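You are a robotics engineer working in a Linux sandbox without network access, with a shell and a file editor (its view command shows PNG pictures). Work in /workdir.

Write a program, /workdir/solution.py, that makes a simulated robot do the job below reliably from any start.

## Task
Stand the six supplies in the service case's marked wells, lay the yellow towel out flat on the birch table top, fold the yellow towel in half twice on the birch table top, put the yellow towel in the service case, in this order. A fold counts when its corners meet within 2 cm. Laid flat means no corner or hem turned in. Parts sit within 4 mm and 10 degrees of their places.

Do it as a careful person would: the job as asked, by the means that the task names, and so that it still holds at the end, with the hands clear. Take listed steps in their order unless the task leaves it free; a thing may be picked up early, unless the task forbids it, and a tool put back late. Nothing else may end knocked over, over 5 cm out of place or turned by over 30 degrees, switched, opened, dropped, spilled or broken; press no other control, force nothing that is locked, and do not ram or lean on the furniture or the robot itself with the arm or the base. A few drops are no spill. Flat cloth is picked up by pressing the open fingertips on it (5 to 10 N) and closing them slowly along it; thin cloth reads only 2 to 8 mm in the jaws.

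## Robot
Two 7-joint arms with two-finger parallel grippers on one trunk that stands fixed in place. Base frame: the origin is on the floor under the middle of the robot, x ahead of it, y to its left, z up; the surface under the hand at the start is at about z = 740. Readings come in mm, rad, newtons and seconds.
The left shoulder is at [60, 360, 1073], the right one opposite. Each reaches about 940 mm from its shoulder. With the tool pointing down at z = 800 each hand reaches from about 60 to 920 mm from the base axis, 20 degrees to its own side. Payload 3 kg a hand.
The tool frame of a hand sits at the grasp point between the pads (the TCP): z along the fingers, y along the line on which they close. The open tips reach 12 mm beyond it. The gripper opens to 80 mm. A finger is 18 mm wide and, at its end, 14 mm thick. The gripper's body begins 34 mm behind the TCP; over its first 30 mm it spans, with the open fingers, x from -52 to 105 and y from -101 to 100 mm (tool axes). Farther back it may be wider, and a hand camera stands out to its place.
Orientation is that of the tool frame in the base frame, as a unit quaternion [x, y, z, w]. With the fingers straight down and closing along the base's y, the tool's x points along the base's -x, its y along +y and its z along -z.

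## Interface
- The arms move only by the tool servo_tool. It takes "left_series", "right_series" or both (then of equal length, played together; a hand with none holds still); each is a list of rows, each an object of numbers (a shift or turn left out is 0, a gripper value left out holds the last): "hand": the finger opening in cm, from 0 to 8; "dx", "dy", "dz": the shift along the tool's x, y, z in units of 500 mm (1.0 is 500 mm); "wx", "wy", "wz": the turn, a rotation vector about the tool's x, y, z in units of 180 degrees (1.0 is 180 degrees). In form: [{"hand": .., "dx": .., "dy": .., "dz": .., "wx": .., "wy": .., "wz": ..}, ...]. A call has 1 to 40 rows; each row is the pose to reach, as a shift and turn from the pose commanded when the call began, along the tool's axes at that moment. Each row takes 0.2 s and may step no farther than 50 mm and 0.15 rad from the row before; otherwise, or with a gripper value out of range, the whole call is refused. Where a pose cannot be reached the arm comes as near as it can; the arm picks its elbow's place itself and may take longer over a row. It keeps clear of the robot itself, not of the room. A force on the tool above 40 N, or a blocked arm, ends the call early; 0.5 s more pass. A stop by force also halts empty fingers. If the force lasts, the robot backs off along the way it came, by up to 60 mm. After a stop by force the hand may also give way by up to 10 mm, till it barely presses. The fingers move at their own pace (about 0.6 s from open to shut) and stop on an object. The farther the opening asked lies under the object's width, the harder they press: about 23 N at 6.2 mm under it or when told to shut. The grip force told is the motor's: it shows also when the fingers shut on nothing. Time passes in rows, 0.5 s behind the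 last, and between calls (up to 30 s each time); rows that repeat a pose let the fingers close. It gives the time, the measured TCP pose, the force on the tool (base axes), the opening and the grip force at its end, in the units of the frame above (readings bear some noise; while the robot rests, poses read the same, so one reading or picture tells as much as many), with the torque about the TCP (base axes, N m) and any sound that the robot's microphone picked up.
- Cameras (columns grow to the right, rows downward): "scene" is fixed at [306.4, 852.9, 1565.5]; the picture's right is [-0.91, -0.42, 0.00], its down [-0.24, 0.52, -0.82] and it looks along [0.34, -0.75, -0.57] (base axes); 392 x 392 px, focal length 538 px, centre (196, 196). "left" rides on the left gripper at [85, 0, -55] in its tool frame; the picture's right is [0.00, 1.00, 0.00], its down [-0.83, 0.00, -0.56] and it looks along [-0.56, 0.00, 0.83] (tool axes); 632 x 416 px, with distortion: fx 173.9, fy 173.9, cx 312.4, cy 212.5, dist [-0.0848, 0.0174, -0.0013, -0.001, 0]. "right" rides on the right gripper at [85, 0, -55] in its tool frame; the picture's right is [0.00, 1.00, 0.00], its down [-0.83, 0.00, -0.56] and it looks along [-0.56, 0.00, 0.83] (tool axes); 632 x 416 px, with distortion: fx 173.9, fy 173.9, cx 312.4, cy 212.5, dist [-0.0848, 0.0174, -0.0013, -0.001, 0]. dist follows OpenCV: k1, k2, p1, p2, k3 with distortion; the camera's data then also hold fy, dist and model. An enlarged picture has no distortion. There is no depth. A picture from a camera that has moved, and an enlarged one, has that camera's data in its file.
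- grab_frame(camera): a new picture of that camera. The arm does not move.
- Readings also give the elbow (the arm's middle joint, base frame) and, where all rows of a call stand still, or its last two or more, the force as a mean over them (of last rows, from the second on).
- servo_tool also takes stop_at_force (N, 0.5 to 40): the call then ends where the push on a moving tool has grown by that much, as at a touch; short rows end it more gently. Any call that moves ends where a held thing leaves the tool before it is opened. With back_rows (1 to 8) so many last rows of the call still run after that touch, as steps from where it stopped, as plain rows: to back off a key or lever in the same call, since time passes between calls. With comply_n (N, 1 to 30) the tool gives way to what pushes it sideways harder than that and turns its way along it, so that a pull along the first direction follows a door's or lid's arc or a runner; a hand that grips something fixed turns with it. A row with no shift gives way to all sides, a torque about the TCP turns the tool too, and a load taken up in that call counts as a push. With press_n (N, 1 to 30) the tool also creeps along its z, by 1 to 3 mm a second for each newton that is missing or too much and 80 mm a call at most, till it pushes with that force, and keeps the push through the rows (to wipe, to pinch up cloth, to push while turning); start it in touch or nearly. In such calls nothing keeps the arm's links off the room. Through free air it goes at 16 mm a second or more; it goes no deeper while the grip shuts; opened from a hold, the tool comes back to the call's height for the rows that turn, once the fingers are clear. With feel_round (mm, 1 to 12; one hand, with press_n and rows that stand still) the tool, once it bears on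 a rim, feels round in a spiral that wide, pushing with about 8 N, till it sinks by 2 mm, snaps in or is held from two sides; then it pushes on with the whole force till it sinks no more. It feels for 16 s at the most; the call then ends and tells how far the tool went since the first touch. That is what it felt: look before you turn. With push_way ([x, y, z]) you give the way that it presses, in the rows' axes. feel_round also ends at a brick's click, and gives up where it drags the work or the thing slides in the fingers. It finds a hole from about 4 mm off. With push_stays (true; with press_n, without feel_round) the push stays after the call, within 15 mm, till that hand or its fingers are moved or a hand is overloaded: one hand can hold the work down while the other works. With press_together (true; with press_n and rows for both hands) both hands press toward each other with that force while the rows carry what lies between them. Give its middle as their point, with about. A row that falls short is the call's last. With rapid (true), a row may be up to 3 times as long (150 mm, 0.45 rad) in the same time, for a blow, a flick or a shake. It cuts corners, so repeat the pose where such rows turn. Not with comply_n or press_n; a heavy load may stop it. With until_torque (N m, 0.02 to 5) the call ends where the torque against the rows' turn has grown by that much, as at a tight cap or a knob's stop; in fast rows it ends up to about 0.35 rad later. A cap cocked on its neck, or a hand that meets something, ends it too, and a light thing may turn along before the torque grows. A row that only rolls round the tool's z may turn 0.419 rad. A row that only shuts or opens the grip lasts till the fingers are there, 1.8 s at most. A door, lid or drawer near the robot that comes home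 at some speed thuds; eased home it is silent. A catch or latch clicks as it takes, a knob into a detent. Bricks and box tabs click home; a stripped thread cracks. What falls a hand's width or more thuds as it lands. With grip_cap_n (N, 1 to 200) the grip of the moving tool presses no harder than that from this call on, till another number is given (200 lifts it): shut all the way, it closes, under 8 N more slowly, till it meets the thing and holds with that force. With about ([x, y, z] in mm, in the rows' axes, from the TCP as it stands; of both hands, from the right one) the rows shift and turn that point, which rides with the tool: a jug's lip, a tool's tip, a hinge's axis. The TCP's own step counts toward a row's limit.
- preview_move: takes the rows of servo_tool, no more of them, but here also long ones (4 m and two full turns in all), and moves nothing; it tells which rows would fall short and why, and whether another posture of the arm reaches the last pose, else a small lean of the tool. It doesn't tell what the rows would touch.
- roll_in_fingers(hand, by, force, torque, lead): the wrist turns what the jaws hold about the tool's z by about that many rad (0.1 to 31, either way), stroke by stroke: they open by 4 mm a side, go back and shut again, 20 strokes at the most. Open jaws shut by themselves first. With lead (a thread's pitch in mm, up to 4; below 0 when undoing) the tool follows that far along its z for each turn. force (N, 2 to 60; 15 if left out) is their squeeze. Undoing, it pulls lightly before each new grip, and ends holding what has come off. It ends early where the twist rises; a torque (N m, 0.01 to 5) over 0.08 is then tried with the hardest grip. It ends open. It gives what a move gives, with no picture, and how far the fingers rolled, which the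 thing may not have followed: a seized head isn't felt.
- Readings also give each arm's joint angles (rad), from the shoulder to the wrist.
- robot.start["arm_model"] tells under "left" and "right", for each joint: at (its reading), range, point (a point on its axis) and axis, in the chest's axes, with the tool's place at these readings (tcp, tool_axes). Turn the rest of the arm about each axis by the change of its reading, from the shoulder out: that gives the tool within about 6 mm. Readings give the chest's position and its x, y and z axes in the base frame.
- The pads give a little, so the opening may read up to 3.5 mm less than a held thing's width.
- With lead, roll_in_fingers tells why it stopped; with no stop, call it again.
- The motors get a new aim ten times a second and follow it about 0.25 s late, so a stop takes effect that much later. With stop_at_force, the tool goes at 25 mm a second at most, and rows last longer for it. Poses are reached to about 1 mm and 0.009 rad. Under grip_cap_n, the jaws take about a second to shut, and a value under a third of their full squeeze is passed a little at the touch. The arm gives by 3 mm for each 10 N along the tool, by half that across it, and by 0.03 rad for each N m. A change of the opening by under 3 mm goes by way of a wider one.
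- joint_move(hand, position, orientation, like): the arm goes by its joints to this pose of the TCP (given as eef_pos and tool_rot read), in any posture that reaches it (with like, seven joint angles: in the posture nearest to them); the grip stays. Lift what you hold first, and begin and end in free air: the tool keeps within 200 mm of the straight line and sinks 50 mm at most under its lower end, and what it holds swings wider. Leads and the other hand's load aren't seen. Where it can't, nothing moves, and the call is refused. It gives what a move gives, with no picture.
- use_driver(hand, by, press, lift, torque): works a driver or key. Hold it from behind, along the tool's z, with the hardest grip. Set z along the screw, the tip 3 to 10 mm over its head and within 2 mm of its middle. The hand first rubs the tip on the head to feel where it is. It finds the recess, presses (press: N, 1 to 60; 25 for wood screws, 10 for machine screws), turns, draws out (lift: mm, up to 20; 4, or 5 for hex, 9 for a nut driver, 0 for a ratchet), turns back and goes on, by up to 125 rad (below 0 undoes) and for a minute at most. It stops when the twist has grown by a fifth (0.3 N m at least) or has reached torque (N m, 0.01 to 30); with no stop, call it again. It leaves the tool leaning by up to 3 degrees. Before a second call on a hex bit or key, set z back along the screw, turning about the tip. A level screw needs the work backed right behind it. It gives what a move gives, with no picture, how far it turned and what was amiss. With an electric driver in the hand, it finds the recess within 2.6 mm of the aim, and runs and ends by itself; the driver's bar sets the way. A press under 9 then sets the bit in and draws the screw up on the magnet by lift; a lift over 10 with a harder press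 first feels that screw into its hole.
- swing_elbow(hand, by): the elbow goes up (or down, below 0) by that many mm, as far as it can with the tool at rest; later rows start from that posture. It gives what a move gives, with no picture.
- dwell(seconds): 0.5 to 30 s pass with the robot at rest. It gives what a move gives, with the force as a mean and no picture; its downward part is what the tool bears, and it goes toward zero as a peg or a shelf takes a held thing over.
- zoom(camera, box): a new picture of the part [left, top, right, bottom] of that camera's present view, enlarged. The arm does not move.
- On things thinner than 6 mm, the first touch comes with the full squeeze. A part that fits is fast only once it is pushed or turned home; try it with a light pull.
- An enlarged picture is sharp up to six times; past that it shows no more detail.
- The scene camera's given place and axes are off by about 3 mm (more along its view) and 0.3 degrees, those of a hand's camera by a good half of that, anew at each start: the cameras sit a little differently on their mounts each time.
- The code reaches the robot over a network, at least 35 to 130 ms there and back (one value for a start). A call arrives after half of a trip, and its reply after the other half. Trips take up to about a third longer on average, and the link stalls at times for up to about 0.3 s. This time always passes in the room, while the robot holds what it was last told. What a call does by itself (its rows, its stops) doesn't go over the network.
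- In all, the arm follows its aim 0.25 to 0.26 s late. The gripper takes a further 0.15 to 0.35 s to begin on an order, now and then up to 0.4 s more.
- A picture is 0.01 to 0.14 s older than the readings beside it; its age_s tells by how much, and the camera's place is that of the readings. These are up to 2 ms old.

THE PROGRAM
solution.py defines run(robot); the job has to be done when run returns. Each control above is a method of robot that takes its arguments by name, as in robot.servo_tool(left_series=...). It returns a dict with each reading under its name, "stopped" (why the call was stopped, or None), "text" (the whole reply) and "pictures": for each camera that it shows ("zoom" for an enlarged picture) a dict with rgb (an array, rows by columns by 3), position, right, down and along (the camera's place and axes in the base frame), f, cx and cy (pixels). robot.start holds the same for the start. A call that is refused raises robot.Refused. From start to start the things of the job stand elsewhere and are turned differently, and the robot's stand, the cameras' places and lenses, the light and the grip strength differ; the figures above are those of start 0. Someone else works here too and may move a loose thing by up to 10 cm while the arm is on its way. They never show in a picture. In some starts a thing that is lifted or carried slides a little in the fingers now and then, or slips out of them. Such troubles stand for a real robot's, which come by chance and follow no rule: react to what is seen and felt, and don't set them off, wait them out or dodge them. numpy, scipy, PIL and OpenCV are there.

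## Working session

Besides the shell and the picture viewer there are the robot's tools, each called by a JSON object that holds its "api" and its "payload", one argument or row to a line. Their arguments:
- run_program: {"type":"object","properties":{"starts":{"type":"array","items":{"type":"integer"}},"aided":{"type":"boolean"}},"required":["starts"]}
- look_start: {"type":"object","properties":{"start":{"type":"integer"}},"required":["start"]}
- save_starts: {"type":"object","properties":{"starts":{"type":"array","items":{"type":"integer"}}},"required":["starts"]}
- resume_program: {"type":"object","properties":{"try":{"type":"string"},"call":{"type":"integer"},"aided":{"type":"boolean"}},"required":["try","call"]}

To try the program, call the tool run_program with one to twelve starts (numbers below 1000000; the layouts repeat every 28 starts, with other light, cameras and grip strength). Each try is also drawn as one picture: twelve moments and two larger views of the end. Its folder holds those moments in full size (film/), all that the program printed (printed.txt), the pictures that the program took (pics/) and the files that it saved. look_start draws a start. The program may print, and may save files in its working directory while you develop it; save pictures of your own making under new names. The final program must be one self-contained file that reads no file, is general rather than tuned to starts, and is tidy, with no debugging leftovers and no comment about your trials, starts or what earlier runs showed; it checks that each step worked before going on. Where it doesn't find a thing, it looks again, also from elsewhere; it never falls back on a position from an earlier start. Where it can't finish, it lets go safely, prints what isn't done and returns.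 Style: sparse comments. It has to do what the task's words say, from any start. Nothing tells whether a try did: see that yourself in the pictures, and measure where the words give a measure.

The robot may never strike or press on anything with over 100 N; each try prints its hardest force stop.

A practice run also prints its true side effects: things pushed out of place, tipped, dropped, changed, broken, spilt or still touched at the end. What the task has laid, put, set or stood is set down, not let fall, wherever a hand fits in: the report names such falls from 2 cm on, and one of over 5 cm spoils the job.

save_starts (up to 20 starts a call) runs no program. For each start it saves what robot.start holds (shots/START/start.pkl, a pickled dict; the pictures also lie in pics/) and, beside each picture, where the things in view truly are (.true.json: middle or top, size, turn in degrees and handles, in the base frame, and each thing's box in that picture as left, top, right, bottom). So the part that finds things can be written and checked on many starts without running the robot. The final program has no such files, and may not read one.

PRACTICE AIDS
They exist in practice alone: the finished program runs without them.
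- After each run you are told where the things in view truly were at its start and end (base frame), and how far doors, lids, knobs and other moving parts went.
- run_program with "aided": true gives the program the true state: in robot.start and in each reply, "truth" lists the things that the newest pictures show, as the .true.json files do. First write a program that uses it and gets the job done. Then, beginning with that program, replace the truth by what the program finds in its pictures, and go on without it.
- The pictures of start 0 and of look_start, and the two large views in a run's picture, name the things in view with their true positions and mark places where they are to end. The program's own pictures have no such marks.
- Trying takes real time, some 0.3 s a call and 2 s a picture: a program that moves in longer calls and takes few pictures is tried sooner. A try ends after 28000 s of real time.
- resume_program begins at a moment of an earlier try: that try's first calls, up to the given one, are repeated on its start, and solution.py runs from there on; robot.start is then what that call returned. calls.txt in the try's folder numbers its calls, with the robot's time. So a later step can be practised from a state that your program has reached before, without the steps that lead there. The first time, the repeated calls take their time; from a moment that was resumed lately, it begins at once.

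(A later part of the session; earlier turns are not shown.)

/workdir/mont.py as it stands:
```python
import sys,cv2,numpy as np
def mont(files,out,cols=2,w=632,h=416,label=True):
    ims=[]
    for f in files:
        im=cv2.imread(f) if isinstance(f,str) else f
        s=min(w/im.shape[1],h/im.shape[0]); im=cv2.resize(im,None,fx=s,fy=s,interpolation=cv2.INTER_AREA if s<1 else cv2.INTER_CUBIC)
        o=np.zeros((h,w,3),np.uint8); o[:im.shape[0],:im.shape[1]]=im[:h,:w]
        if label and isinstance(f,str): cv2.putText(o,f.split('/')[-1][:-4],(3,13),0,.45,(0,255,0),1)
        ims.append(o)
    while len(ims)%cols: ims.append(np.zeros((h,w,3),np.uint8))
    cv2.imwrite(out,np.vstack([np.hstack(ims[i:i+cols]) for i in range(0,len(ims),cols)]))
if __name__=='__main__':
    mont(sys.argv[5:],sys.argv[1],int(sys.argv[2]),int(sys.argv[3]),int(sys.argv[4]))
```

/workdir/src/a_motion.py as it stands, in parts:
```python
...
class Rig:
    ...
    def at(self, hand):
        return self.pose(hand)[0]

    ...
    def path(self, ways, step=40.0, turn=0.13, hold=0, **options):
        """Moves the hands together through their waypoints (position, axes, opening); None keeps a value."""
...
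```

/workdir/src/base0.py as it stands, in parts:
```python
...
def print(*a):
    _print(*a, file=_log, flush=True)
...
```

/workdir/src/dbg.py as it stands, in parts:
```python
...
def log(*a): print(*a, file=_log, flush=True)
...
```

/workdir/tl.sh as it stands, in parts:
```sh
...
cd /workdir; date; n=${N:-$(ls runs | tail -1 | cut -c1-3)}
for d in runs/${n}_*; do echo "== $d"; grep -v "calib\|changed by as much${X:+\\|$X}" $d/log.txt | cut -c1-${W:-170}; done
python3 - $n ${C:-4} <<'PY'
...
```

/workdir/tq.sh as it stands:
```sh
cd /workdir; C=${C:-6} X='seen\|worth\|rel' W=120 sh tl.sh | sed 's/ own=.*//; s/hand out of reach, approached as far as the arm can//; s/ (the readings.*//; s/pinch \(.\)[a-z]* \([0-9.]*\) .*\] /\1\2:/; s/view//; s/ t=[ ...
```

```bash
cd /workdir && cat > wl.py <<'EOF'
import sys,re,glob
# compact towel log: wl.py NNN [start]
for d in sorted(glob.glob(f'runs/{sys.argv[1]}_start{sys.argv[2] if len(sys.argv)>2 else "*"}')):
    out=[]; on=False
    for l in open(d+'/log.txt'):
        l=l.strip()
        if l.startswith(('edge','view')): on=True
        if not on or l.startswith(('seen','rel','options')) or 'changed by as much' in l: continue
        m=re.match(r'view\[(\d+)\] t=\S+ area=(\S+) own=(\S+)',l)
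        if m: l=f'\n [{m[1]}] {m[2]}' + (' z='+','.join(str(k[2]-741) for k in eval(m[3])) if float(m[2])>.9 else '')
        l=re.sub(r'pinch (.)[a-z]* ([0-9.]*) .*\] ',r'\1\2:',l)
        l=re.sub(r'smooth (.)\w+ (\S+) (\d+) (\S+).*',r'sm(\4)',l)
        l=re.sub(r'stopped in row.*?\((.)\w+ hand\).*limit at.*',r'F\1',l)
        l=re.sub(r'np.float64|[\'\[\]]|, (?=\()','',l) if l.startswith(('worth','curls')) else l
        l=l.replace('hand out of reach, approached as far as the arm can','OOR').replace('None','H')[:130]
        out.append(l)
    s=' '.join(out)
    s=re.sub(r'\n (\[\d+\] 0\.[0-3]\d+) (?!worth|folded)',r'\1 ',s)
    print('==',d,s)
EOF
python3 wl.py 083 | cut -c1-330
```

```text
== runs/083_start0 edge 288.0 298.9997700629094 
 [152] 0.193 worth (c2:3, 0.1)(c1:52, -0.9)(c0:3, -0.6)(c3:22, 0.6) 4 74 l4:2.9 
 [164] 0.455 r6:2.8 taut 344 3.0 2.8 [0, H] 
 [178] 0.434 l5:3.0 taut 230 2.9 2.8 [H, H] 
 [204] 0.836 worth (c1:4, 0.9)(c0:2, 0.9)(c3:3, 0.8)(c2:24, 0.5) 0 269 hem 1 -10 304 r6:2.8 l6:2.9 taut 294 2.9 2.8 [H, H] 
 [233] 1.000 z=0,13,4,6 worth (c1:5, 0.9)(c0:1, 0.8)(c3:1, 0.9)(c2:2, 0.8) 0 307 curls (c1:5, (6.5))(c0:1, (1.1))(c3:1, (2.6))(c2:2, (2.5)) sm(c1:2) 
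 [244] 1.001 z=0,12,4,6 worth (c1:4, 0.8)(c0:1, 0.9)(c3:1, 0.9)(c2:2, 0.8) 0 312 curls (c1:4, (5.5))(c0:1, (0.8))(c3:1, (2.4))(c2:2, (1.6)) l6:3.0 r6:2.8 grip [3.0, 2.8] 
 [266] 0.504 folded? [161.1 319.7] 0.959 pairs=[14,6,313,317,319,311] r6:3.7 [278] left OOR: row 3 (row 3: the arm would meet the other arm; short by 13.0 mm and 0.0 rad) 
 [285] 0.411 folded? [175.7 268.2] 0.855 pairs=[15,6,259,266,267,258] 
 [288] 0.411 worth (c1:4, 0.4)(c1:156, 0.9)(c2:157, 0.9)(c2:1, 0.8) 1 156 l4:2.4 [300] 0.295 r6:3.9 taut 293 2.4 3.7 [0, 0] [314] 0.348 l5:5.1 taut 255 4.9 3.7 [H, 0] 
 [340] 0.375 worth (c0:2, 0.3)(c1:138, -1.1)(c2:137, 0.8)(c3:3, 0.9) 3 145 r4:5.7 [350] 0.342 l6:4.0 taut 282 3.6 5.1 [H, 0] [365] 0.334 [366] right OOR: row 6 (row 6: the arm would meet the other arm; short by 6.0 mm and 0.017 rad) REFUSED joint_move it found no way there; nothing moved [367] right OOR: row 1 (row 1: the arm wo
 [375] 0.327 worth (c0:135, 0.8)(c1:3, 0.3)(c2:148, 0.8)(c3:3, 0.8) 2 152 l4:7.3 [387] 0.292 
 [394] 0.275 worth (c2:14, 0.8)(c0:125, 0.2)(c1:21, -0.7)(c3:100, 0.3) 5 133 r4:4.8 [406] 0.255 
 [412] 0.255 worth (c0:6, -0.6)(c1:82, -0.1)(c3:114, 0.9)(c2:4, 0.7) 4 135 r4:4.3 [422] 0.276 l6:4.9 taut 281 4.4 4.2 [H, 45] [437] 0.332 [438] right OOR: row 4 (row 4: the arm would meet the other arm; short by 41.0 mm and 0.105 rad) REFUSED joint_move it found no way there; nothing moved [439] right OOR: row 1 (row 1: the arm 
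 [447] 0.331 worth (c3:11, -0.0)(c2:80, -0.2)(c1:5, 0.6)(c0:120, 0.8) 3 131 l4:8.2 [459] 0.306 
 [465] 0.325 worth (c3:15, 0.0)(c2:111, 0.1)(c1:2, 0.8)(c0:93, -0.1) 4 115 l4:4.3 [477] 0.270 
 [483] 0.290 worth (c1:3, 0.8)(c0:134, 0.8)(c3:51, -0.7)(c2:62, -0.1) 3 75 l4:6.5 [495] 0.255 
 [502] 0.250 worth (c2:17, 0.9)(c3:83, 0.5)(c3:154, -0.2)(c0:8, 0.8) 3 99 r4:5.4 [514] 0.218 
 [523] 0.257 worth (c3:27, 0.5)(c3:89, 0.3)(c1:2, 0.5)(c0:127, 0.7) 4 108 l4:5.8 [535] 0.273 
 [541] 0.300 worth (c0:59, 0.4)(c3:33, 1.0)(c2:86, -1.1)(c1:11, 0.2) 4 118 l4:4.8 [553] 0.277 
 [559] 0.286 worth (c1:27, 0.5)(c0:28, 0.9)(c3:30, 0.3)(c2:83, -0.6) 4 109 l4:4.6 [572] 0.286 r6:3.2 taut 308 4.3 3.3 [-22, H] [586] 0.330 [587] left OOR: row 6 (row 6: the arm would meet the other arm; short by 19.0 mm and 0.017 rad) REFUSED joint_move it found no way there; nothing moved [588] left OOR: row 1 (row 1: the arm w
 [596] 0.345 worth (c2:3, 0.8)(c3:112, 0.7)(c1:33, -0.4)(c0:30, 0.6) 2 96 l4:4.4 
 [608] 0.511 r6:0.0 r8:3.0 taut 359 3.9 2.8 [22, H] 
 [627] 0.444 l5:0.1 l8:1.3 taut 316 0.3 2.8 [H, H] 
 [651] 0.160 worth (c2:28, 0.5)(c1:118, -0.0)(c1:31, -0.0)(c0:59, -0.9) 5 100 r4:6.7 [661] 0.279 
 [667] 0.302 worth (c0:33, -1.4)(c3:34, 0.2)(c0:148, -0.8)(c1:2, 0.4) 4 103 r4:4.2 [677] 0.303 l6:3.3 taut 361 3.1 3.7 [H, 22] 
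 [692] 0.527 
 [695] 0.537 r5:2.8 taut 284 3.0 2.8 [H, H] 
 [718] 0.970 z=0,11,0,16 worth (c2:3, 0.8)(c1:4, 0.9)(c0:41, -0.6)(c3:7, 0.6) 1 275 sm(c0:39) END 726
== runs/083_start1 edge 238.0 247.86201543975363 
 [155] 0.219 worth (c2:17, -0.3)(c1:19, -0.6)(c0:6, 0.5)(c3:31, -0.3) 5 110 l4:3.2 [167] 0.368 r6:1.7 taut 355 3.2 1.7 [0, H] 
 [182] 0.555 l5:2.5 taut 282 3.0 1.7 [H, H] 
 [207] 0.973 z=1,0,0,1 worth (c1:2, 0.8)(c2:3, 1.0)(c3:2, 0.8)(c0:1, 0.8) 0 294 curls (c1:2, (1.4))(c2:3, (0.8))(c3:2, (1.9))(c0:1, (0.4)) hem -1 -7 294 r6:3.1 l6:2.7 [223] left OOR: row 3 (row 3: the arm would meet the other arm; short by 12.0 mm and 0.017 rad) taut 279 2.7 3.1 [H, 45] 
 [242] 0.965 z=3,0,0,1 worth (c1:3, 0.9)(c2:3, 0.9)(c3:1, 0.8)(c0:1, 0.8) 0 287 curls (c1:3, (0.5))(c2:3, (0.4))(c3:1, (1.4))(c0:1, (1.3)) hem 1 -4 312 r6:2.5 l6:2.9 taut 287 2.9 2.5 [H, H] 
 [274] 1.004 z=1,0,0,0 worth (c1:4, 0.9)(c2:3, 0.9)(c3:1, 0.9)(c0:2, 0.8) 0 309 curls (c1:4, (1.1))(c2:3, (0.5))(c3:1, (0.1))(c0:2, (0.8)) l6:2.7 r6:2.9 grip [2.7, 2.9] 
 [296] 0.504 folded? [159.9 319.3] 0.966 pairs=[314,319,6,3,318,315] r6:3.3 grip [3.2, 4.4] 
 [319] 0.262 folded? [162. 164.] 0.967 pairs=[9,4,6,6,5,10] nip [1.9, 4.4] grip [5.8, 4.9] [339] left OOR: row 8 (row 8: the arm would meet the other arm; short by 14.0 mm and 0.0 rad) 
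 [348] 0.173 folded? [109.5 170.9] 0.904 pairs=[31,5,7,26,27,6] 
 [351] 0.172 worth (c0:48, 0.7)(c2:28, 0.9)(c1:139, 0.9)(c0:157, 0.7) 0 100 l4:2.5 [363] 0.325 r6:1.5 taut 307 2.2 1.5 [0, H] 
 [378] 0.482 
 [381] 0.467 [382] left OOR: row 9 (row 9: the arm would meet the other arm; short by 12.0 mm and 0.035 rad) REFUSED joint_move it found no way there; nothing moved [383] left OOR: row 1 (row 1: the arm would meet the other arm; short by 34.0 mm and 0.052 rad) [385] left OOR: row 2 (row 2: the arm would meet the other arm; short
 [394] 0.495 worth (c2:2, 1.0)(c2:105, 0.0)(c0:113, 0.2)(c3:36, 0.9) 3 103 r4:0.0 [404] Fr [405] Fr [406] Fr [407] Fr [408] Fr [409] Fr [410] Fr [411] Fr [412] Fr [416] Fr [417] Fr [418] Fr [419] Fr [420] Fr [421] Fr [422] Fr [423] Fr [424] Fr 
 [429] 0.497 worth (c2:3, 1.0)(c2:108, 0.0)(c0:112, 0.3)(c3:34, 1.0) 3 105 l4:6.4 
 [443] 0.459 r6:2.7 taut 334 3.1 2.7 [0, H] 
 [458] 0.427 l5:2.7 taut 228 2.6 2.7 [H, H] 
 [484] 0.891 worth (c1:4, 0.9)(c0:3, 0.9)(c3:9, 0.4)(c2:7, 0.6) 2 285 hem -1 -97 300 r6:3.0 REFUSED joint_move it found no way there; nothing moved [492] left OOR: row 3 (row 3: the arm would meet the other arm; short by 19.0 mm and 0.0 rad) [494] left OOR: row 2 (row 2: the arm would meet the other arm; short by 21.0 mm and 0.0
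 [502] 0.898 worth (c1:4, 0.9)(c0:2, 0.9)(c3:9, 0.3)(c2:8, 0.8) 1 283 hem 1 -6 307 r6:2.9 REFUSED joint_move it found no way there; nothing moved l6:2.6 taut 290 2.6 2.9 [H, H] 
 [531] 0.909 z=1,16,15,10 worth (c1:4, 0.9)(c0:3, 0.6)(c3:5, 0.9)(c2:4, 0.9) 0 245 hem -1 12 313 r6:2.7 l6:2.8 taut 284 2.8 2.6 [H, H] 
 [561] 0.975 z=5,10,11,10 worth (c1:3, 0.8)(c0:3, 0.7)(c3:4, 1.0)(c2:4, 0.9) 1 303 sm(c1:118) 
 [570] 0.964 z=4,9,12,10 worth (c1:1, 0.9)(c0:2, 0.7)(c3:4, 0.9)(c2:5, 0.9) 1 300 hem 1 -1 310 r6:2.9 l6:2.9 taut 290 2.9 2.9 [H, H] 
 [599] 0.807 worth (c1:2, 0.8)(c0:3, 0.6)(c3:5, 0.8)(c2:3, 0.9) 0 248 hem -1 1 313 r6:2.7 l6:2.9 taut 289 2.8 2.7 [H, H] 
 [629] 1.005 z=5,12,9,11 worth (c1:4, 0.9)(c0:2, 0.7)(c3:4, 0.9)(c2:3, 0.8) 0 310 curls (c1:4, (6.0))(c0:2, (1.9))(c3:4, (3.8))(c2:3, (4.3)) l6:2.6 r6:2.9 grip [2.6, 2.9] 
 [651] 0.505 folded? [159.8 321.3] 0.964 pairs=[16,15,309,314,315,308] r6:3.1 grip [3.6, 3.6] [665] left OOR: row 1 (row 1: the arm would meet the other arm; short by 10.0 mm and 0.0 rad) | right OOR: row 1 (row 1: the arm w [667] right OOR: row 1 (row 1: the arm would meet the other arm; short by 12.0 mm and 0.0 rad) 
 [672] 0.414 folded? [168.4 275. ] 0.875 pairs=[26,38,222,276,245,254] END 674
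== runs/083_start12 edge 234.0 248.24544809643345 
 [179] 0.312 worth (c2:4, 0.3)(c0:4, 0.7)(c3:2, 0.6)(c3:85, -0.4) 4 82 r4:3.2 
 [189] 0.419 l6:3.5 taut 369 1.7 2.9 [H, -45] 
 [204] 0.473 
 [207] 0.492 r5:0.0 r8:0.0 r10:2.8 taut 227 1.7 3.0 [H, 0] 
 [243] 0.632 worth (c2:15, -0.4)(c3:4, 0.8)(c0:120, 0.7)(c1:30, -0.1) 3 185 l4:2.5 
 [255] 0.468 r6:2.3 taut 375 2.2 2.2 [0, H] 
 [269] 0.486 
 [272] 0.492 l5:2.5 taut 273 2.5 2.2 [H, H] 
 [296] 0.977 z=3,0,4,0 worth (c1:17, 0.1)(c2:3, 0.8)(c3:4, 0.9)(c0:1, 1.0) 1 297 sm(c1:12) 
 [307] 0.988 z=4,0,4,0 worth (c1:17, 0.0)(c2:3, 0.8)(c3:5, 0.9)(c0:1, 1.0) 1 295 hem 1 -3 313 r6:2.8 l6:3.2 taut 288 2.8 2.8 [H, H] 
 [336] 1.007 z=4,0,2,0 worth (c1:3, 0.3)(c2:4, 0.9)(c3:5, 0.8)(c0:2, 1.0) 1 308 sm(c1:6) 
 [345] 1.010 z=4,0,2,0 worth (c1:2, 0.6)(c2:3, 0.9)(c3:3, 0.8)(c0:1, 1.0) 0 309 curls (c1:2, (1.8))(c2:3, (2.1))(c3:3, (2.4))(c0:1, (2.4)) l6:3.0 r6:2.7 grip [3.0, 2.7] 
 [367] 0.508 folded? [160.8 320.6] 0.965 pairs=[314,318,4,5,318,314] r6:3.5 grip [3.1, 4.0] [386] left OOR: row 2 (row 2: the arm would meet the other arm; short by 12.0 mm and 0.0 rad) 
 [391] 0.267 folded? [164.3 164.6] 0.967 pairs=[11,5,7,9,10,11] nip [1.8, 4.4] grip [5.7, 4.6] 
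 [417] 0.290 folded? [173.1 189.1] 0.869 pairs=[47,2,6,51,52,7] 
 [420] 0.290 worth (c0:113, 0.1)(c3:0, 0.8)(c1:157, 0.7)(c0:215, 0.9) 1 155 END 421
== runs/083_start14 edge 238.0 245.82364588999695 
 [157] 0.210 worth (c2:3, 0.1)(c1:46, -0.5)(c0:5, -0.0)(c3:14, 0.4) 5 102 l4:1.9 
 [169] 0.459 r6:3.4 taut 348 1.9 2.8 [0, H] 
 [183] 0.510 l5:2.8 taut 223 2.8 2.7 [H, H] 
 [208] 0.603 worth (c1:25, -0.7)(c2:93, 0.9)(c3:5, 0.5)(c0:3, 0.4) 3 212 hem 1 -75 288 r6:3.6 l6:3.9 taut 254 3.4 2.6 [H, H] 
 [239] 0.635 worth (c0:37, -0.7)(c1:22, -0.1)(c2:94, 0.7)(c3:4, 0.8) 3 215 r4:2.5 
 [249] 0.523 l6:11.2 taut 381 11.0 2.2 [H, 0] 
 [264] 0.452 r5:2.6 taut 262 2.5 2.6 [H, H] 
 [287] 0.937 z=0,0,0,0 worth (c2:4, 1.0)(c3:3, 0.7)(c0:1, 0.8)(c1:23, 0.2) 1 266 sm(c1:18) 
 [296] 0.953 z=0,3,0,0 worth (c2:4, 0.9)(c3:2, 0.6)(c0:2, 0.8)(c1:28, 0.7) 0 276 curls (c2:4, (0.9))(c3:2, (0.9))(c0:2, (3.4))(c1:28, (2.5)) hem 1 -89 311 r6:2.8 [308] Fr l6:3.3 taut 289 2.8 2.8 [H, H] 
 [328] 1.003 z=0,0,0,0 worth (c1:4, 0.5)(c2:3, 0.8)(c3:1, 0.7)(c0:4, 0.8) 0 306 curls (c1:4, (0.6))(c2:3, (1.6))(c3:1, (1.0))(c0:4, (1.3)) l6:2.6 r6:2.6 grip [2.6, 2.6] 
 [350] 0.506 folded? [160.8 317.7] 0.97 pairs=[311,315,7,2,316,310] r6:3.6 grip [4.0, 4.3] 
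 [372] 0.262 folded? [163.1 164.2] 0.96 pairs=[15,13,23,2,14,14] nip [1.9, 0.4] 
 [390] 0.262 folded? [163.1 165.3] 0.95 pairs=[15,13,23,2,14,14] nip [3.0, 1.8] [402] stopped in row 5 (right hand): the held thing left the tool; the commanded pose is now the measured one grip [2.3, 0.0] 
 [413] 0.252 folded? [163.7 164.3] 0.919 pairs=[15,13,23,2,14,14] nip [0.0, 0.1] 
 [430] 0.258 folded? [166.7 169.6] 0.895 pairs=[13,18,23,3,20,11] 
 [433] 0.258 worth (c0:2, 0.4)(c1:150, 0.8)(c1:200, 0.6)(c2:146, 0.3) 2 139 l4:6.2 [445] 0.208 
 [451] 0.234 worth (c3:92, 0.3)(c2:10, 0.5)(c3:119, 0.1)(c3:107, 0.6) 3 139 l4:8.6 [463] 0.204 
 [469] 0.214 worth (c0:3, 0.9)(c1:110, -0.2)(c3:113, 0.8)(c3:90, 0.5) 1 121 r4:4.2 [479] 0.206 
 [485] 0.196 worth (c3:107, 0.1)(c1:78, 0.4)(c2:49, 0.4)(c0:32, -0.2) 4 111 l4:2.9 [497] 0.224 
 [503] 0.231 worth (c0:2, 0.8)(c3:121, 0.9)(c2:140, 0.8)(c2:97, 0.5) 1 128 r4:8.0 [513] 0.248 
 [520] 0.251 worth (c3:111, 0.5)(c1:113, 0.9)(c1:108, 0.6)(c0:3, 0.8) 0 110 r4:3.8 [530] 0.249 
 [536] 0.228 worth (c1:91, 0.8)(c2:94, 0.3)(c0:3, 1.0)(c0:104, 0.8) 1 106 r4:8.4 [546] 0.246 
 [552] 0.244 worth (c0:2, 0.7)(c0:95, 0.6)(c1:104, 0.6)(c1:91, 0.8) 0 93 l4:6.2 [565] 0.396 r6:3.2 taut 292 3.3 3.1 [0, H] [579] 0.316 [580] left OOR: row 5 (row 5: the arm would meet the other arm; short by 7.0 mm and 0.017 rad) REFUSED joint_move it found no way there; nothing moved [581] left OOR: row 1 (row 1: the arm would 
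 [590] 0.306 worth (c3:84, 0.9)(c3:34, 0.0)(c2:113, 0.2)(c1:23, -0.7) 4 108 r4:4.9 [601] 0.297 
 [607] 0.293 worth (c2:81, -0.3)(c2:39, -0.8)(c0:77, -0.7)(c3:22, 0.2) 4 110 r4:10.0 [618] 0.259 
 [624] 0.264 worth (c2:30, -0.1)(c0:18, -0.3)(c3:23, -0.2)(c2:84, -0.2) 5 80 l4:4.3 [636] 0.327 r6:7.9 taut 293 3.8 2.5 [0, H] 
 [650] 0.572 
 [653] 0.657 l5:2.8 taut 229 2.9 2.3 [0, H] [671] Fr 
 [679] 0.764 worth (c3:28, 0.5)(c2:3, 0.4)(c1:56, 0.7)(c0:4, 0.9) 3 233 hem -1 -97 308 r6:3.2 l6:3.6 taut 290 3.6 2.7 [H, H] 
 [708] 0.869 worth (c0:4, 0.6)(c3:2, 1.0)(c2:6, 0.0)(c1:48, 0.4) 2 245 hem 1 -79 304 r6:2.8 l6:2.9 taut 294 2.9 2.4 [H, H] 
 [737] 1.002 z=0,10,0,5 worth (c1:16, 0.0)(c0:2, 0.8)(c3:3, 0.9)(c2:3, 0.4) 2 287 sm(c1:10) sm(c2:4) 
 [753] 0.999 z=0,20,0,5 worth (c1:9, 0.3)(c0:1, 0.8)(c3:3, 0.9)(c2:4, 0.5) 1 300 hem 1 -91 312 r6:3.4 l6:2.7 taut 288 2.6 2.7 [H, H] 
 [782] 0.977 z=0,20,0,5 worth (c2:3, 0.5)(c1:12, 0.2)(c0:1, 0.7)(c3:3, 1.0) 1 287 sm(c1:14) END 790
== runs/083_start3 edge 236.0 248.95860736614503 
 [146] 0.299 worth (c2:64, 0.2)(c1:43, -0.7)(c0:2, -0.2)(c3:3, 0.7) 6 116 l4:2.3 
 [158] 0.543 r6:2.8 taut 383 2.3 2.8 [0, H] 
 [172] 0.530 
 [175] 0.537 l5:2.6 taut 286 2.6 2.8 [H, H] 
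 [199] 1.002 z=0,15,0,0 worth (c1:8, 0.7)(c0:3, 0.9)(c3:3, 0.9)(c2:2, 0.8) 0 310 curls (c1:8, (6.7))(c0:3, (1.5))(c3:3, (0.4))(c2:2, (0.7)) sm(c1:8) 
 [215] 1.000 z=0,16,0,0 worth (c1:9, 0.7)(c0:3, 0.9)(c3:3, 0.9)(c2:1, 0.9) 0 309 curls (c1:9, (7.5))(c0:3, (2.7))(c3:3, (1.0))(c2:1, (0.9)) sm(c1:9) 
 [229] 0.996 z=0,16,0,0 worth (c1:9, 0.7)(c0:3, 0.9)(c3:3, 0.8)(c2:1, 0.8) 0 308 l6:2.9 r6:2.3 grip [2.9, 2.3] 
 [249] 0.504 folded? [162.  318.6] 0.956 pairs=[20,3,309,319,317,312] r6:2.0 grip [3.3, 2.7] 
 [272] 0.322 folded? [213.  214.9] 0.689 pairs=[88,164,7,94,82,171] 
 [275] 0.321 worth (c1:1, 0.9)(c2:157, 0.8)(c3:187, -0.3)(c3:2, 0.9) 2 147 l4:3.5 [287] 0.381 r6:2.8 taut 299 2.6 2.8 [0, H] [301] 0.390 [304] 0.389 [305] left OOR: row 5 (row 5: the arm would meet the other arm; short by 26.0 mm and 0.017 rad) REFUSED joint_move it found no way there; nothing moved [306] left OOR: row 1 (row 1:
 [316] 0.381 worth (c3:1, 0.7)(c0:18, 0.5)(c2:113, 0.4)(c3:64, 0.5) 2 63 r4:3.6 [326] 0.283 
 [332] 0.303 worth (c0:28, -0.0)(c2:46, 0.7)(c2:113, -0.1)(c3:3, 0.3) 6 117 l4:3.1 [344] 0.264 
 [350] 0.272 worth (c3:35, -0.1)(c0:2, -0.1)(c2:57, 0.5)(c2:134, 0.4) 5 135 r4:2.8 [361] 0.287 
 [367] 0.281 worth (c0:10, -1.1)(c2:61, 0.4)(c1:102, -0.0)(c3:28, 0.4) 6 132 l4:4.7 [379] 0.268 
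 [385] 0.261 worth (c3:26, -0.1)(c0:4, -0.4)(c2:61, 0.8)(c1:113, 0.6) 5 147 r4:2.9 [396] 0.236 l6:2.6 taut 332 2.8 2.9 [H, 0] 
 [412] 0.413 [413] right OOR: row 7 (row 7: the arm would meet the other arm; short by 22.0 mm and 0.0 rad) REFUSED joint_move it found no way there; nothing moved [414] right OOR: row 1 (row 1: the arm would meet the other arm; short by 23.0 mm and 0.0 rad) [416] right OOR: row 3 (row 3: the arm would meet the other arm; short 
 [422] 0.414 worth (c3:24, -0.4)(c0:13, 0.2)(c2:72, 0.0)(c1:19, -0.2) 6 101 r4:3.2 [432] 0.330 l6:4.8 taut 315 4.6 2.9 [H, 0] [447] 0.369 [448] right OOR: row 6 (row 6: the arm would meet the other arm; short by 9.0 mm and 0.0 rad) REFUSED joint_move it found no way there; nothing moved [449] right OOR: row 1 (row 1: the arm wou
 [458] 0.382 worth (c3:3, 0.2)(c0:2, -0.3)(c2:75, -0.3)(c2:57, -1.2) 5 87 r4:3.3 [469] 0.352 l6:4.3 taut 319 4.4 3.2 [H, 0] [484] 0.345 [485] right OOR: row 7 (row 7: the arm would meet the other arm; short by 35.0 mm and 0.017 rad) REFUSED joint_move it found no way there; nothing moved [486] right OOR: row 1 (row 1: the arm wo
 [494] 0.344 worth (c0:6, -0.5)(c2:75, 0.1)(c2:71, 0.3)(c3:10, 0.0) 5 34 [502] Fl [504] Fl [506] Fl l8:3.0 [516] 0.300 r6:3.4 taut 393 3.0 3.5 [22, H] 
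 [530] 0.428 l5:4.4 taut 256 2.8 3.4 [H, H] 
 [554] 0.511 worth (c2:53, -0.5)(c0:2, -0.4)(c1:1, 0.6)(c2:48, -1.1) 4 68 r4:3.3 [564] 0.350 
 [573] 0.356 worth (c2:2, -0.2)(c0:5, -0.4)(c3:48, 0.0) 4 199 r4:3.9 [583] 0.305 l6:3.5 taut 293 3.2 3.6 [0, 0] [599] 0.311 r5:3.4 taut 238 3.2 2.8 [0, H] 
 [623] 0.427 worth (c1:4, 0.8)(c0:0, -0.1)(c2:27, 0.0)(c2:1, 0.3) 5 28 l4:3.0 [636] 0.307 r6:3.6 taut 400 3.0 3.6 [0, 0] 
 [651] 0.429 l5:3.2 taut 252 3.2 3.5 [H, 0] [669] Fr [670] Fr [671] Fr 
 [677] 0.478 worth (c2:1, -0.3)(c0:9, -0.5)(c1:1, 0.6) 3 294 r4:3.1 [687] 0.325 l6:3.1 taut 400 3.1 3.1 [0, 0] 
 [702] 0.502 
 [705] 0.503 r5:6.1 taut 256 3.0 2.8 [0, H] [723] Fl 
 [731] 0.518 worth (c1:1, 0.8)(c2:2, 0.2)(c2:27, -0.2)(c0:6, -0.4) 3 27 r4:3.2 [741] 0.254 l6:3.0 taut 400 3.0 3.2 [0, 0] 
 [756] 0.460 r5:3.8 taut 256 3.0 3.8 [0, H] [773] Fl [774] Fl 
 [782] 0.493 worth (c1:1, 0.7)(c2:1, 0.3)(c2:29, -0.4)(c0:8, -0.5) 3 30 l4:2.6 [794] 0.360 [798] Fr [800] Fr [802] Fr [804] Fr [809] Fr [811] Fr [812] Fr [814] Fr [818] Fr [820] Fr [822] Fr r10:3.1 taut 400 2.5 3.0 [0, 0] [833] 0.364 l5:2.1 taut 278 2.1 3.1 [H, 0] 
 [857] 0.791 worth (c0:3, -0.3)(c1:3, 0.7)(c2:19, 0.5)(c3:26, 0.0) 4 245 hem 1 11 302 r6:2.6 l6:2.6 taut 260 2.6 2.5 [H, H] END 884
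== runs/083_start8 edge 234.0 246.05967584756468 
 [252] 0.239 worth (c2:77, -0.7)(c2:48, -0.5)(c0:3, 0.5)(c3:8, 0.7) 3 113 l4:2.8 
 [264] 0.408 r6:2.5 taut 361 2.8 2.5 [0, H] 
 [278] 0.440 l5:2.1 taut 249 2.0 2.5 [H, H] 
 [303] 0.965 z=0,12,5,1 worth (c1:4, 0.9)(c0:5, 0.6)(c3:4, 0.8)(c2:4, 0.7) 0 302 curls (c1:4, (4.7))(c0:5, (2.5))(c3:4, (10.3))(c2:4, (4.4)) 
 [309] 0.964 z=0,12,5,1 worth (c1:3, 0.8)(c0:5, 0.6)(c3:2, 0.8)(c2:3, 0.7) 0 302 curls (c1:3, (2.8))(c0:5, (3.7))(c3:2, (7.8))(c2:3, (2.9)) 
 [315] 0.963 z=0,12,5,1 worth (c1:3, 0.9)(c0:5, 0.6)(c3:3, 0.9)(c2:3, 0.7) 0 302 hem 1 2 303 r6:2.6 l6:2.5 taut 274 2.5 2.8 [H, H] 
 [346] 1.009 z=0,12,4,2 worth (c1:4, 1.0)(c0:5, 0.7)(c3:4, 0.9)(c2:3, 0.8) 0 313 curls (c1:4, (4.3))(c0:5, (1.1))(c3:4, (1.5))(c2:3, (3.2)) l6:2.9 r6:2.5 grip [2.9, 2.5] 
 [368] 0.503 folded? [161.6 319.4] 0.955 pairs=[16,7,311,317,318,310] r6:3.4 grip [3.8, 4.2] [382] right OOR: row 4 (row 4: the arm would meet the other arm; short by 20.0 mm and 0.0 rad) 
 [390] 0.276 folded? [164.9 180.4] 0.909 pairs=[15,3,158,154,156,157] 
 [393] 0.276 worth (c0:2, 0.5)(c1:149, 0.9)(c2:154, 0.6)(c2:2, 1.0) 1 155 r4:2.9 
 [405] 0.402 l6:2.7 taut 323 2.7 2.9 [H, 0] 
 [420] 0.486 
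 [423] 0.536 r5:2.7 taut 251 2.7 2.7 [H, H] 
 [447] 0.654 worth (c2:3, 0.5)(c1:5, 0.1)(c0:83, 0.7)(c3:2, 0.2) 3 210 r4:3.3 
 [457] 0.431 l6:2.3 taut 356 2.3 3.3 [H, 0] [472] 0.392 r5:3.0 taut 229 2.3 3.0 [H, H] 
 [497] 0.403 worth (c2:1, 0.6)(c3:5, 0.8)(c1:39, -0.2)(c1:5, 0.9) 2 42 r4:2.2 
 [509] 0.495 l6:2.5 taut 397 2.3 2.2 [H, 0] [520] right OOR: row 9 (row 9: the arm would meet the robot's body; short by 18.0 mm and 0.017 rad) [521] right OOR: row 10 (row 10: the arm would meet the robot's body; short by 7.0 mm and 0.0 rad) 
 [530] 0.368 worth (c1:61, -1.2)(c1:83, -1.1)(c3:112, 0.1)(c3:41, -0.4) 4 112 r4:2.3 
 [540] 0.521 l6:2.6 taut 382 2.8 2.2 [H, 22] 
 [555] 0.550 
 [558] 0.559 r5:2.7 taut 276 2.4 2.7 [H, H] 
 [582] 0.988 z=0,14,2,0 worth (c0:3, 0.8)(c3:6, 1.0)(c2:4, 0.6)(c1:9, 0.9) 0 301 curls (c0:3, (2.9))(c3:6, (2.7))(c2:4, (2.4))(c1:9, (6.9)) [589] Fr sm(c1:10) 
 [593] 0.988 z=0,15,2,0 worth (c0:3, 0.9)(c3:6, 1.0)(c2:3, 0.7)(c1:8, 0.9) 0 304 curls (c0:3, (3.5))(c3:6, (4.1))(c2:3, (1.2))(c1:8, (6.2)) [600] Fr sm(c1:8) 
 [604] 0.991 z=0,15,2,0 worth (c0:3, 0.8)(c3:6, 0.9)(c2:3, 0.8)(c1:8, 1.0) 0 305 l6:2.3 r6:2.6 grip [2.3, 2.6] 
 [625] 0.501 folded? [162.4 317.5] 0.951 pairs=[308,318,19,2,317,309] r6:3.1 grip [3.2, 6.4] 
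 [648] 0.270 folded? [163.2 184.3] 0.879 pairs=[37,28,19,7,30,36] nip [0.0, 3.9] 
 [666] 0.271 folded? [163.4 184.3] 0.882 pairs=[37,28,19,7,30,36] nip [1.7, 4.1] [679] stopped in row 10 (right hand): the held thing left the tool; the commanded pose is now the measured one grip [5.2, 6.0] 
 [693] 0.298 folded? [180.4 192. ] 0.844 pairs=[34,33,8,4,33,35] END 694
```

```bash
cd /workdir && cat > zs.py <<'EOF'
import sys,glob,os
# zs.py cols w h run:start:call ...  -> montage of the zoom at/before that call
fs=[]
for a in sys.argv[4:]:
    r,s,cs=a.split(':')
    z=sorted(glob.glob(f'runs/{r}_start{s}/pics/*_zoom.png'),key=lambda f:int(os.path.basename(f).split('_')[0]))
    for c in cs.split(','):
        fs.append([f for f in z if int(os.path.basename(f).split('_')[0])<=int(c)][-1])
os.system(f'python3 mont.py v/a.png {" ".join(sys.argv[1:4])} '+' '.join(fs))
EOF
ls runs/083_start12/pics | tail -12 | tr '\n' ' '; python3 zs.py 4 360 240 083:12:391,402,409,417 083:14:372,386,400,430 083:8:625,648,693 083:3:229; grep -A9 "folded? \[164.3" runs/083_start12/log.txt | cut -c1-170
```

```text
454_zoom.json 454_zoom.png 461_zoom.json 461_zoom.png 469_zoom.json 469_zoom.png 470_zoom.json 470_zoom.png 472_zoom.json 472_zoom.png 473_zoom.json 473_zoom.png  folded? [164.3 164.6] 0.967 pairs=[11,5,7,9,10,11]
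 nip [1.8, 4.4]
   rel [[-127,-74,-35],[-123,-71,-45],[-129,-69,-43],[-133,-71,-41]] pairs=[11,5,7,9,10,11]
 grip [5.7, 4.6]
   rel [[-113,-75,-23],[-105,-71,-31],[-111,-70,-30],[-114,-71,-28]] pairs=[12,4,6,6,9,10]
   rel hang [[-20,-75,-135],[14,-65,-145],[12,-70,-152],[10,-71,-154]] pairs=[37,3,9,36,37,12]
   rel land [[101,-93,-15],[138,-64,-22],[144,-66,-24],[143,-67,-25]] pairs=[47,2,7,50,51,7]
view[417] t=881.8 area=0.290 own=[[663,-1,757],[699,29,751],[705,28,749],[705,26,748]] open=0.28 top=775.0 
 folded? [173.1 189.1] 0.869 pairs=[47,2,6,51,52,7]
view[420] t=883.4 area=0.290 own=[[663,-1,757],[699,29,751],[705,28,749],[705,26,748]] open=0.28 top=775.0 
```

View /workdir/v/a.png

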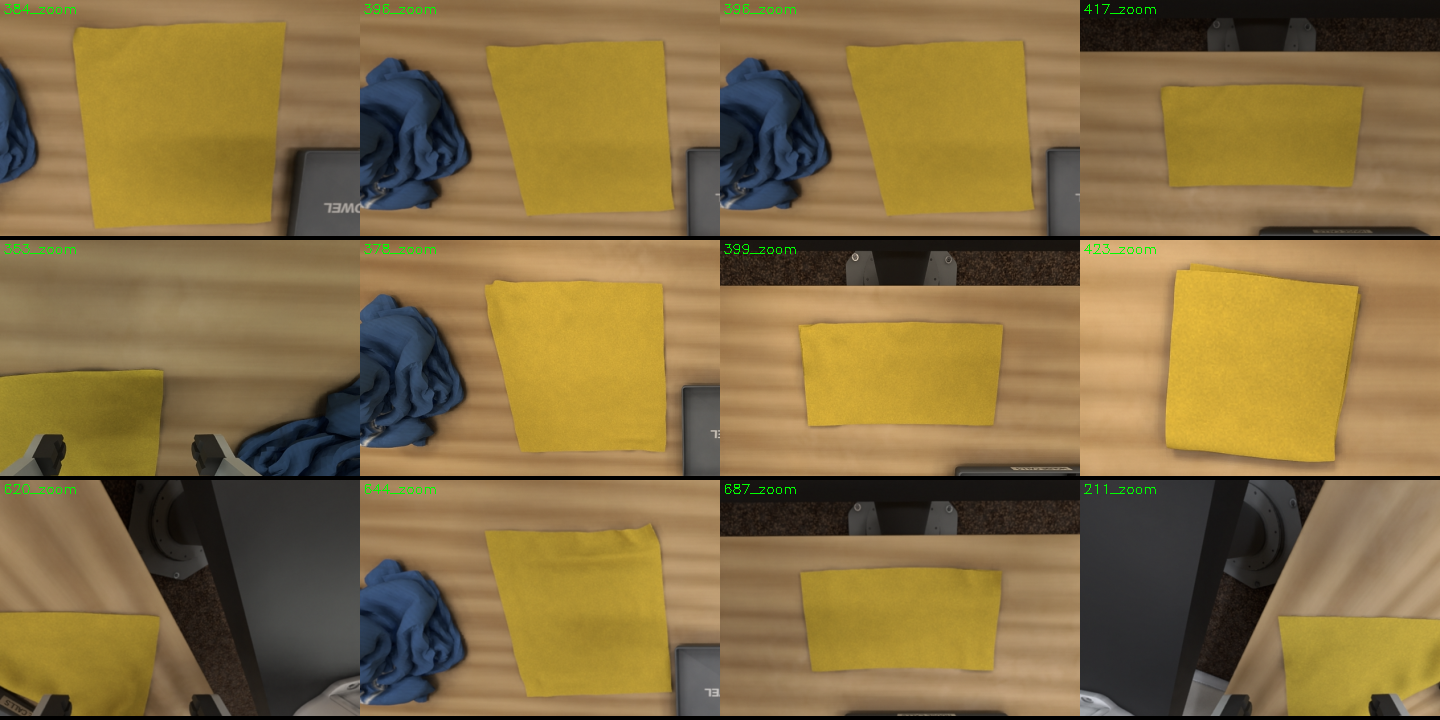

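```bash
cd /workdir && tail -3 runs/083_start12/calls.txt | cut -c1-150; cat > zs.py <<'EOF'
import sys,glob,os,re
# zs.py cols w h run:start:call,call ...  -> montage of the zoom at/before that call
def zoom_at(r,s,c):
    d=f'runs/{r}_start{s}'
    z=sorted(glob.glob(d+'/pics/*_zoom.png'),key=lambda f:int(os.path.basename(f).split('_')[0]))
    n=[int(re.match(r'\s*(\d+)',l)[1]) for l in open(d+'/calls.txt') if 'zoom' in l and re.match(r'\s*(\d+)',l)]
    return [f for f,k in zip(z[::-1],n[::-1]) if k<=int(c)][0]
if __name__=='__main__':
    fs=[zoom_at(*a.split(':')[:2],c) for a in sys.argv[4:] for c in a.split(':')[2].split(',')]
    os.system(f'python3 mont.py v/a.png {" ".join(sys.argv[1:4])} '+' '.join(fs))
EOF
python3 zs.py 4 360 240 083:12:391,402,409,417 083:14:372,386,400,430 083:8:625,648,693 083:3:229
```

```text
419 883.5 s zoom
420 883.7 s zoom
421 888.6 s servo_tool
```

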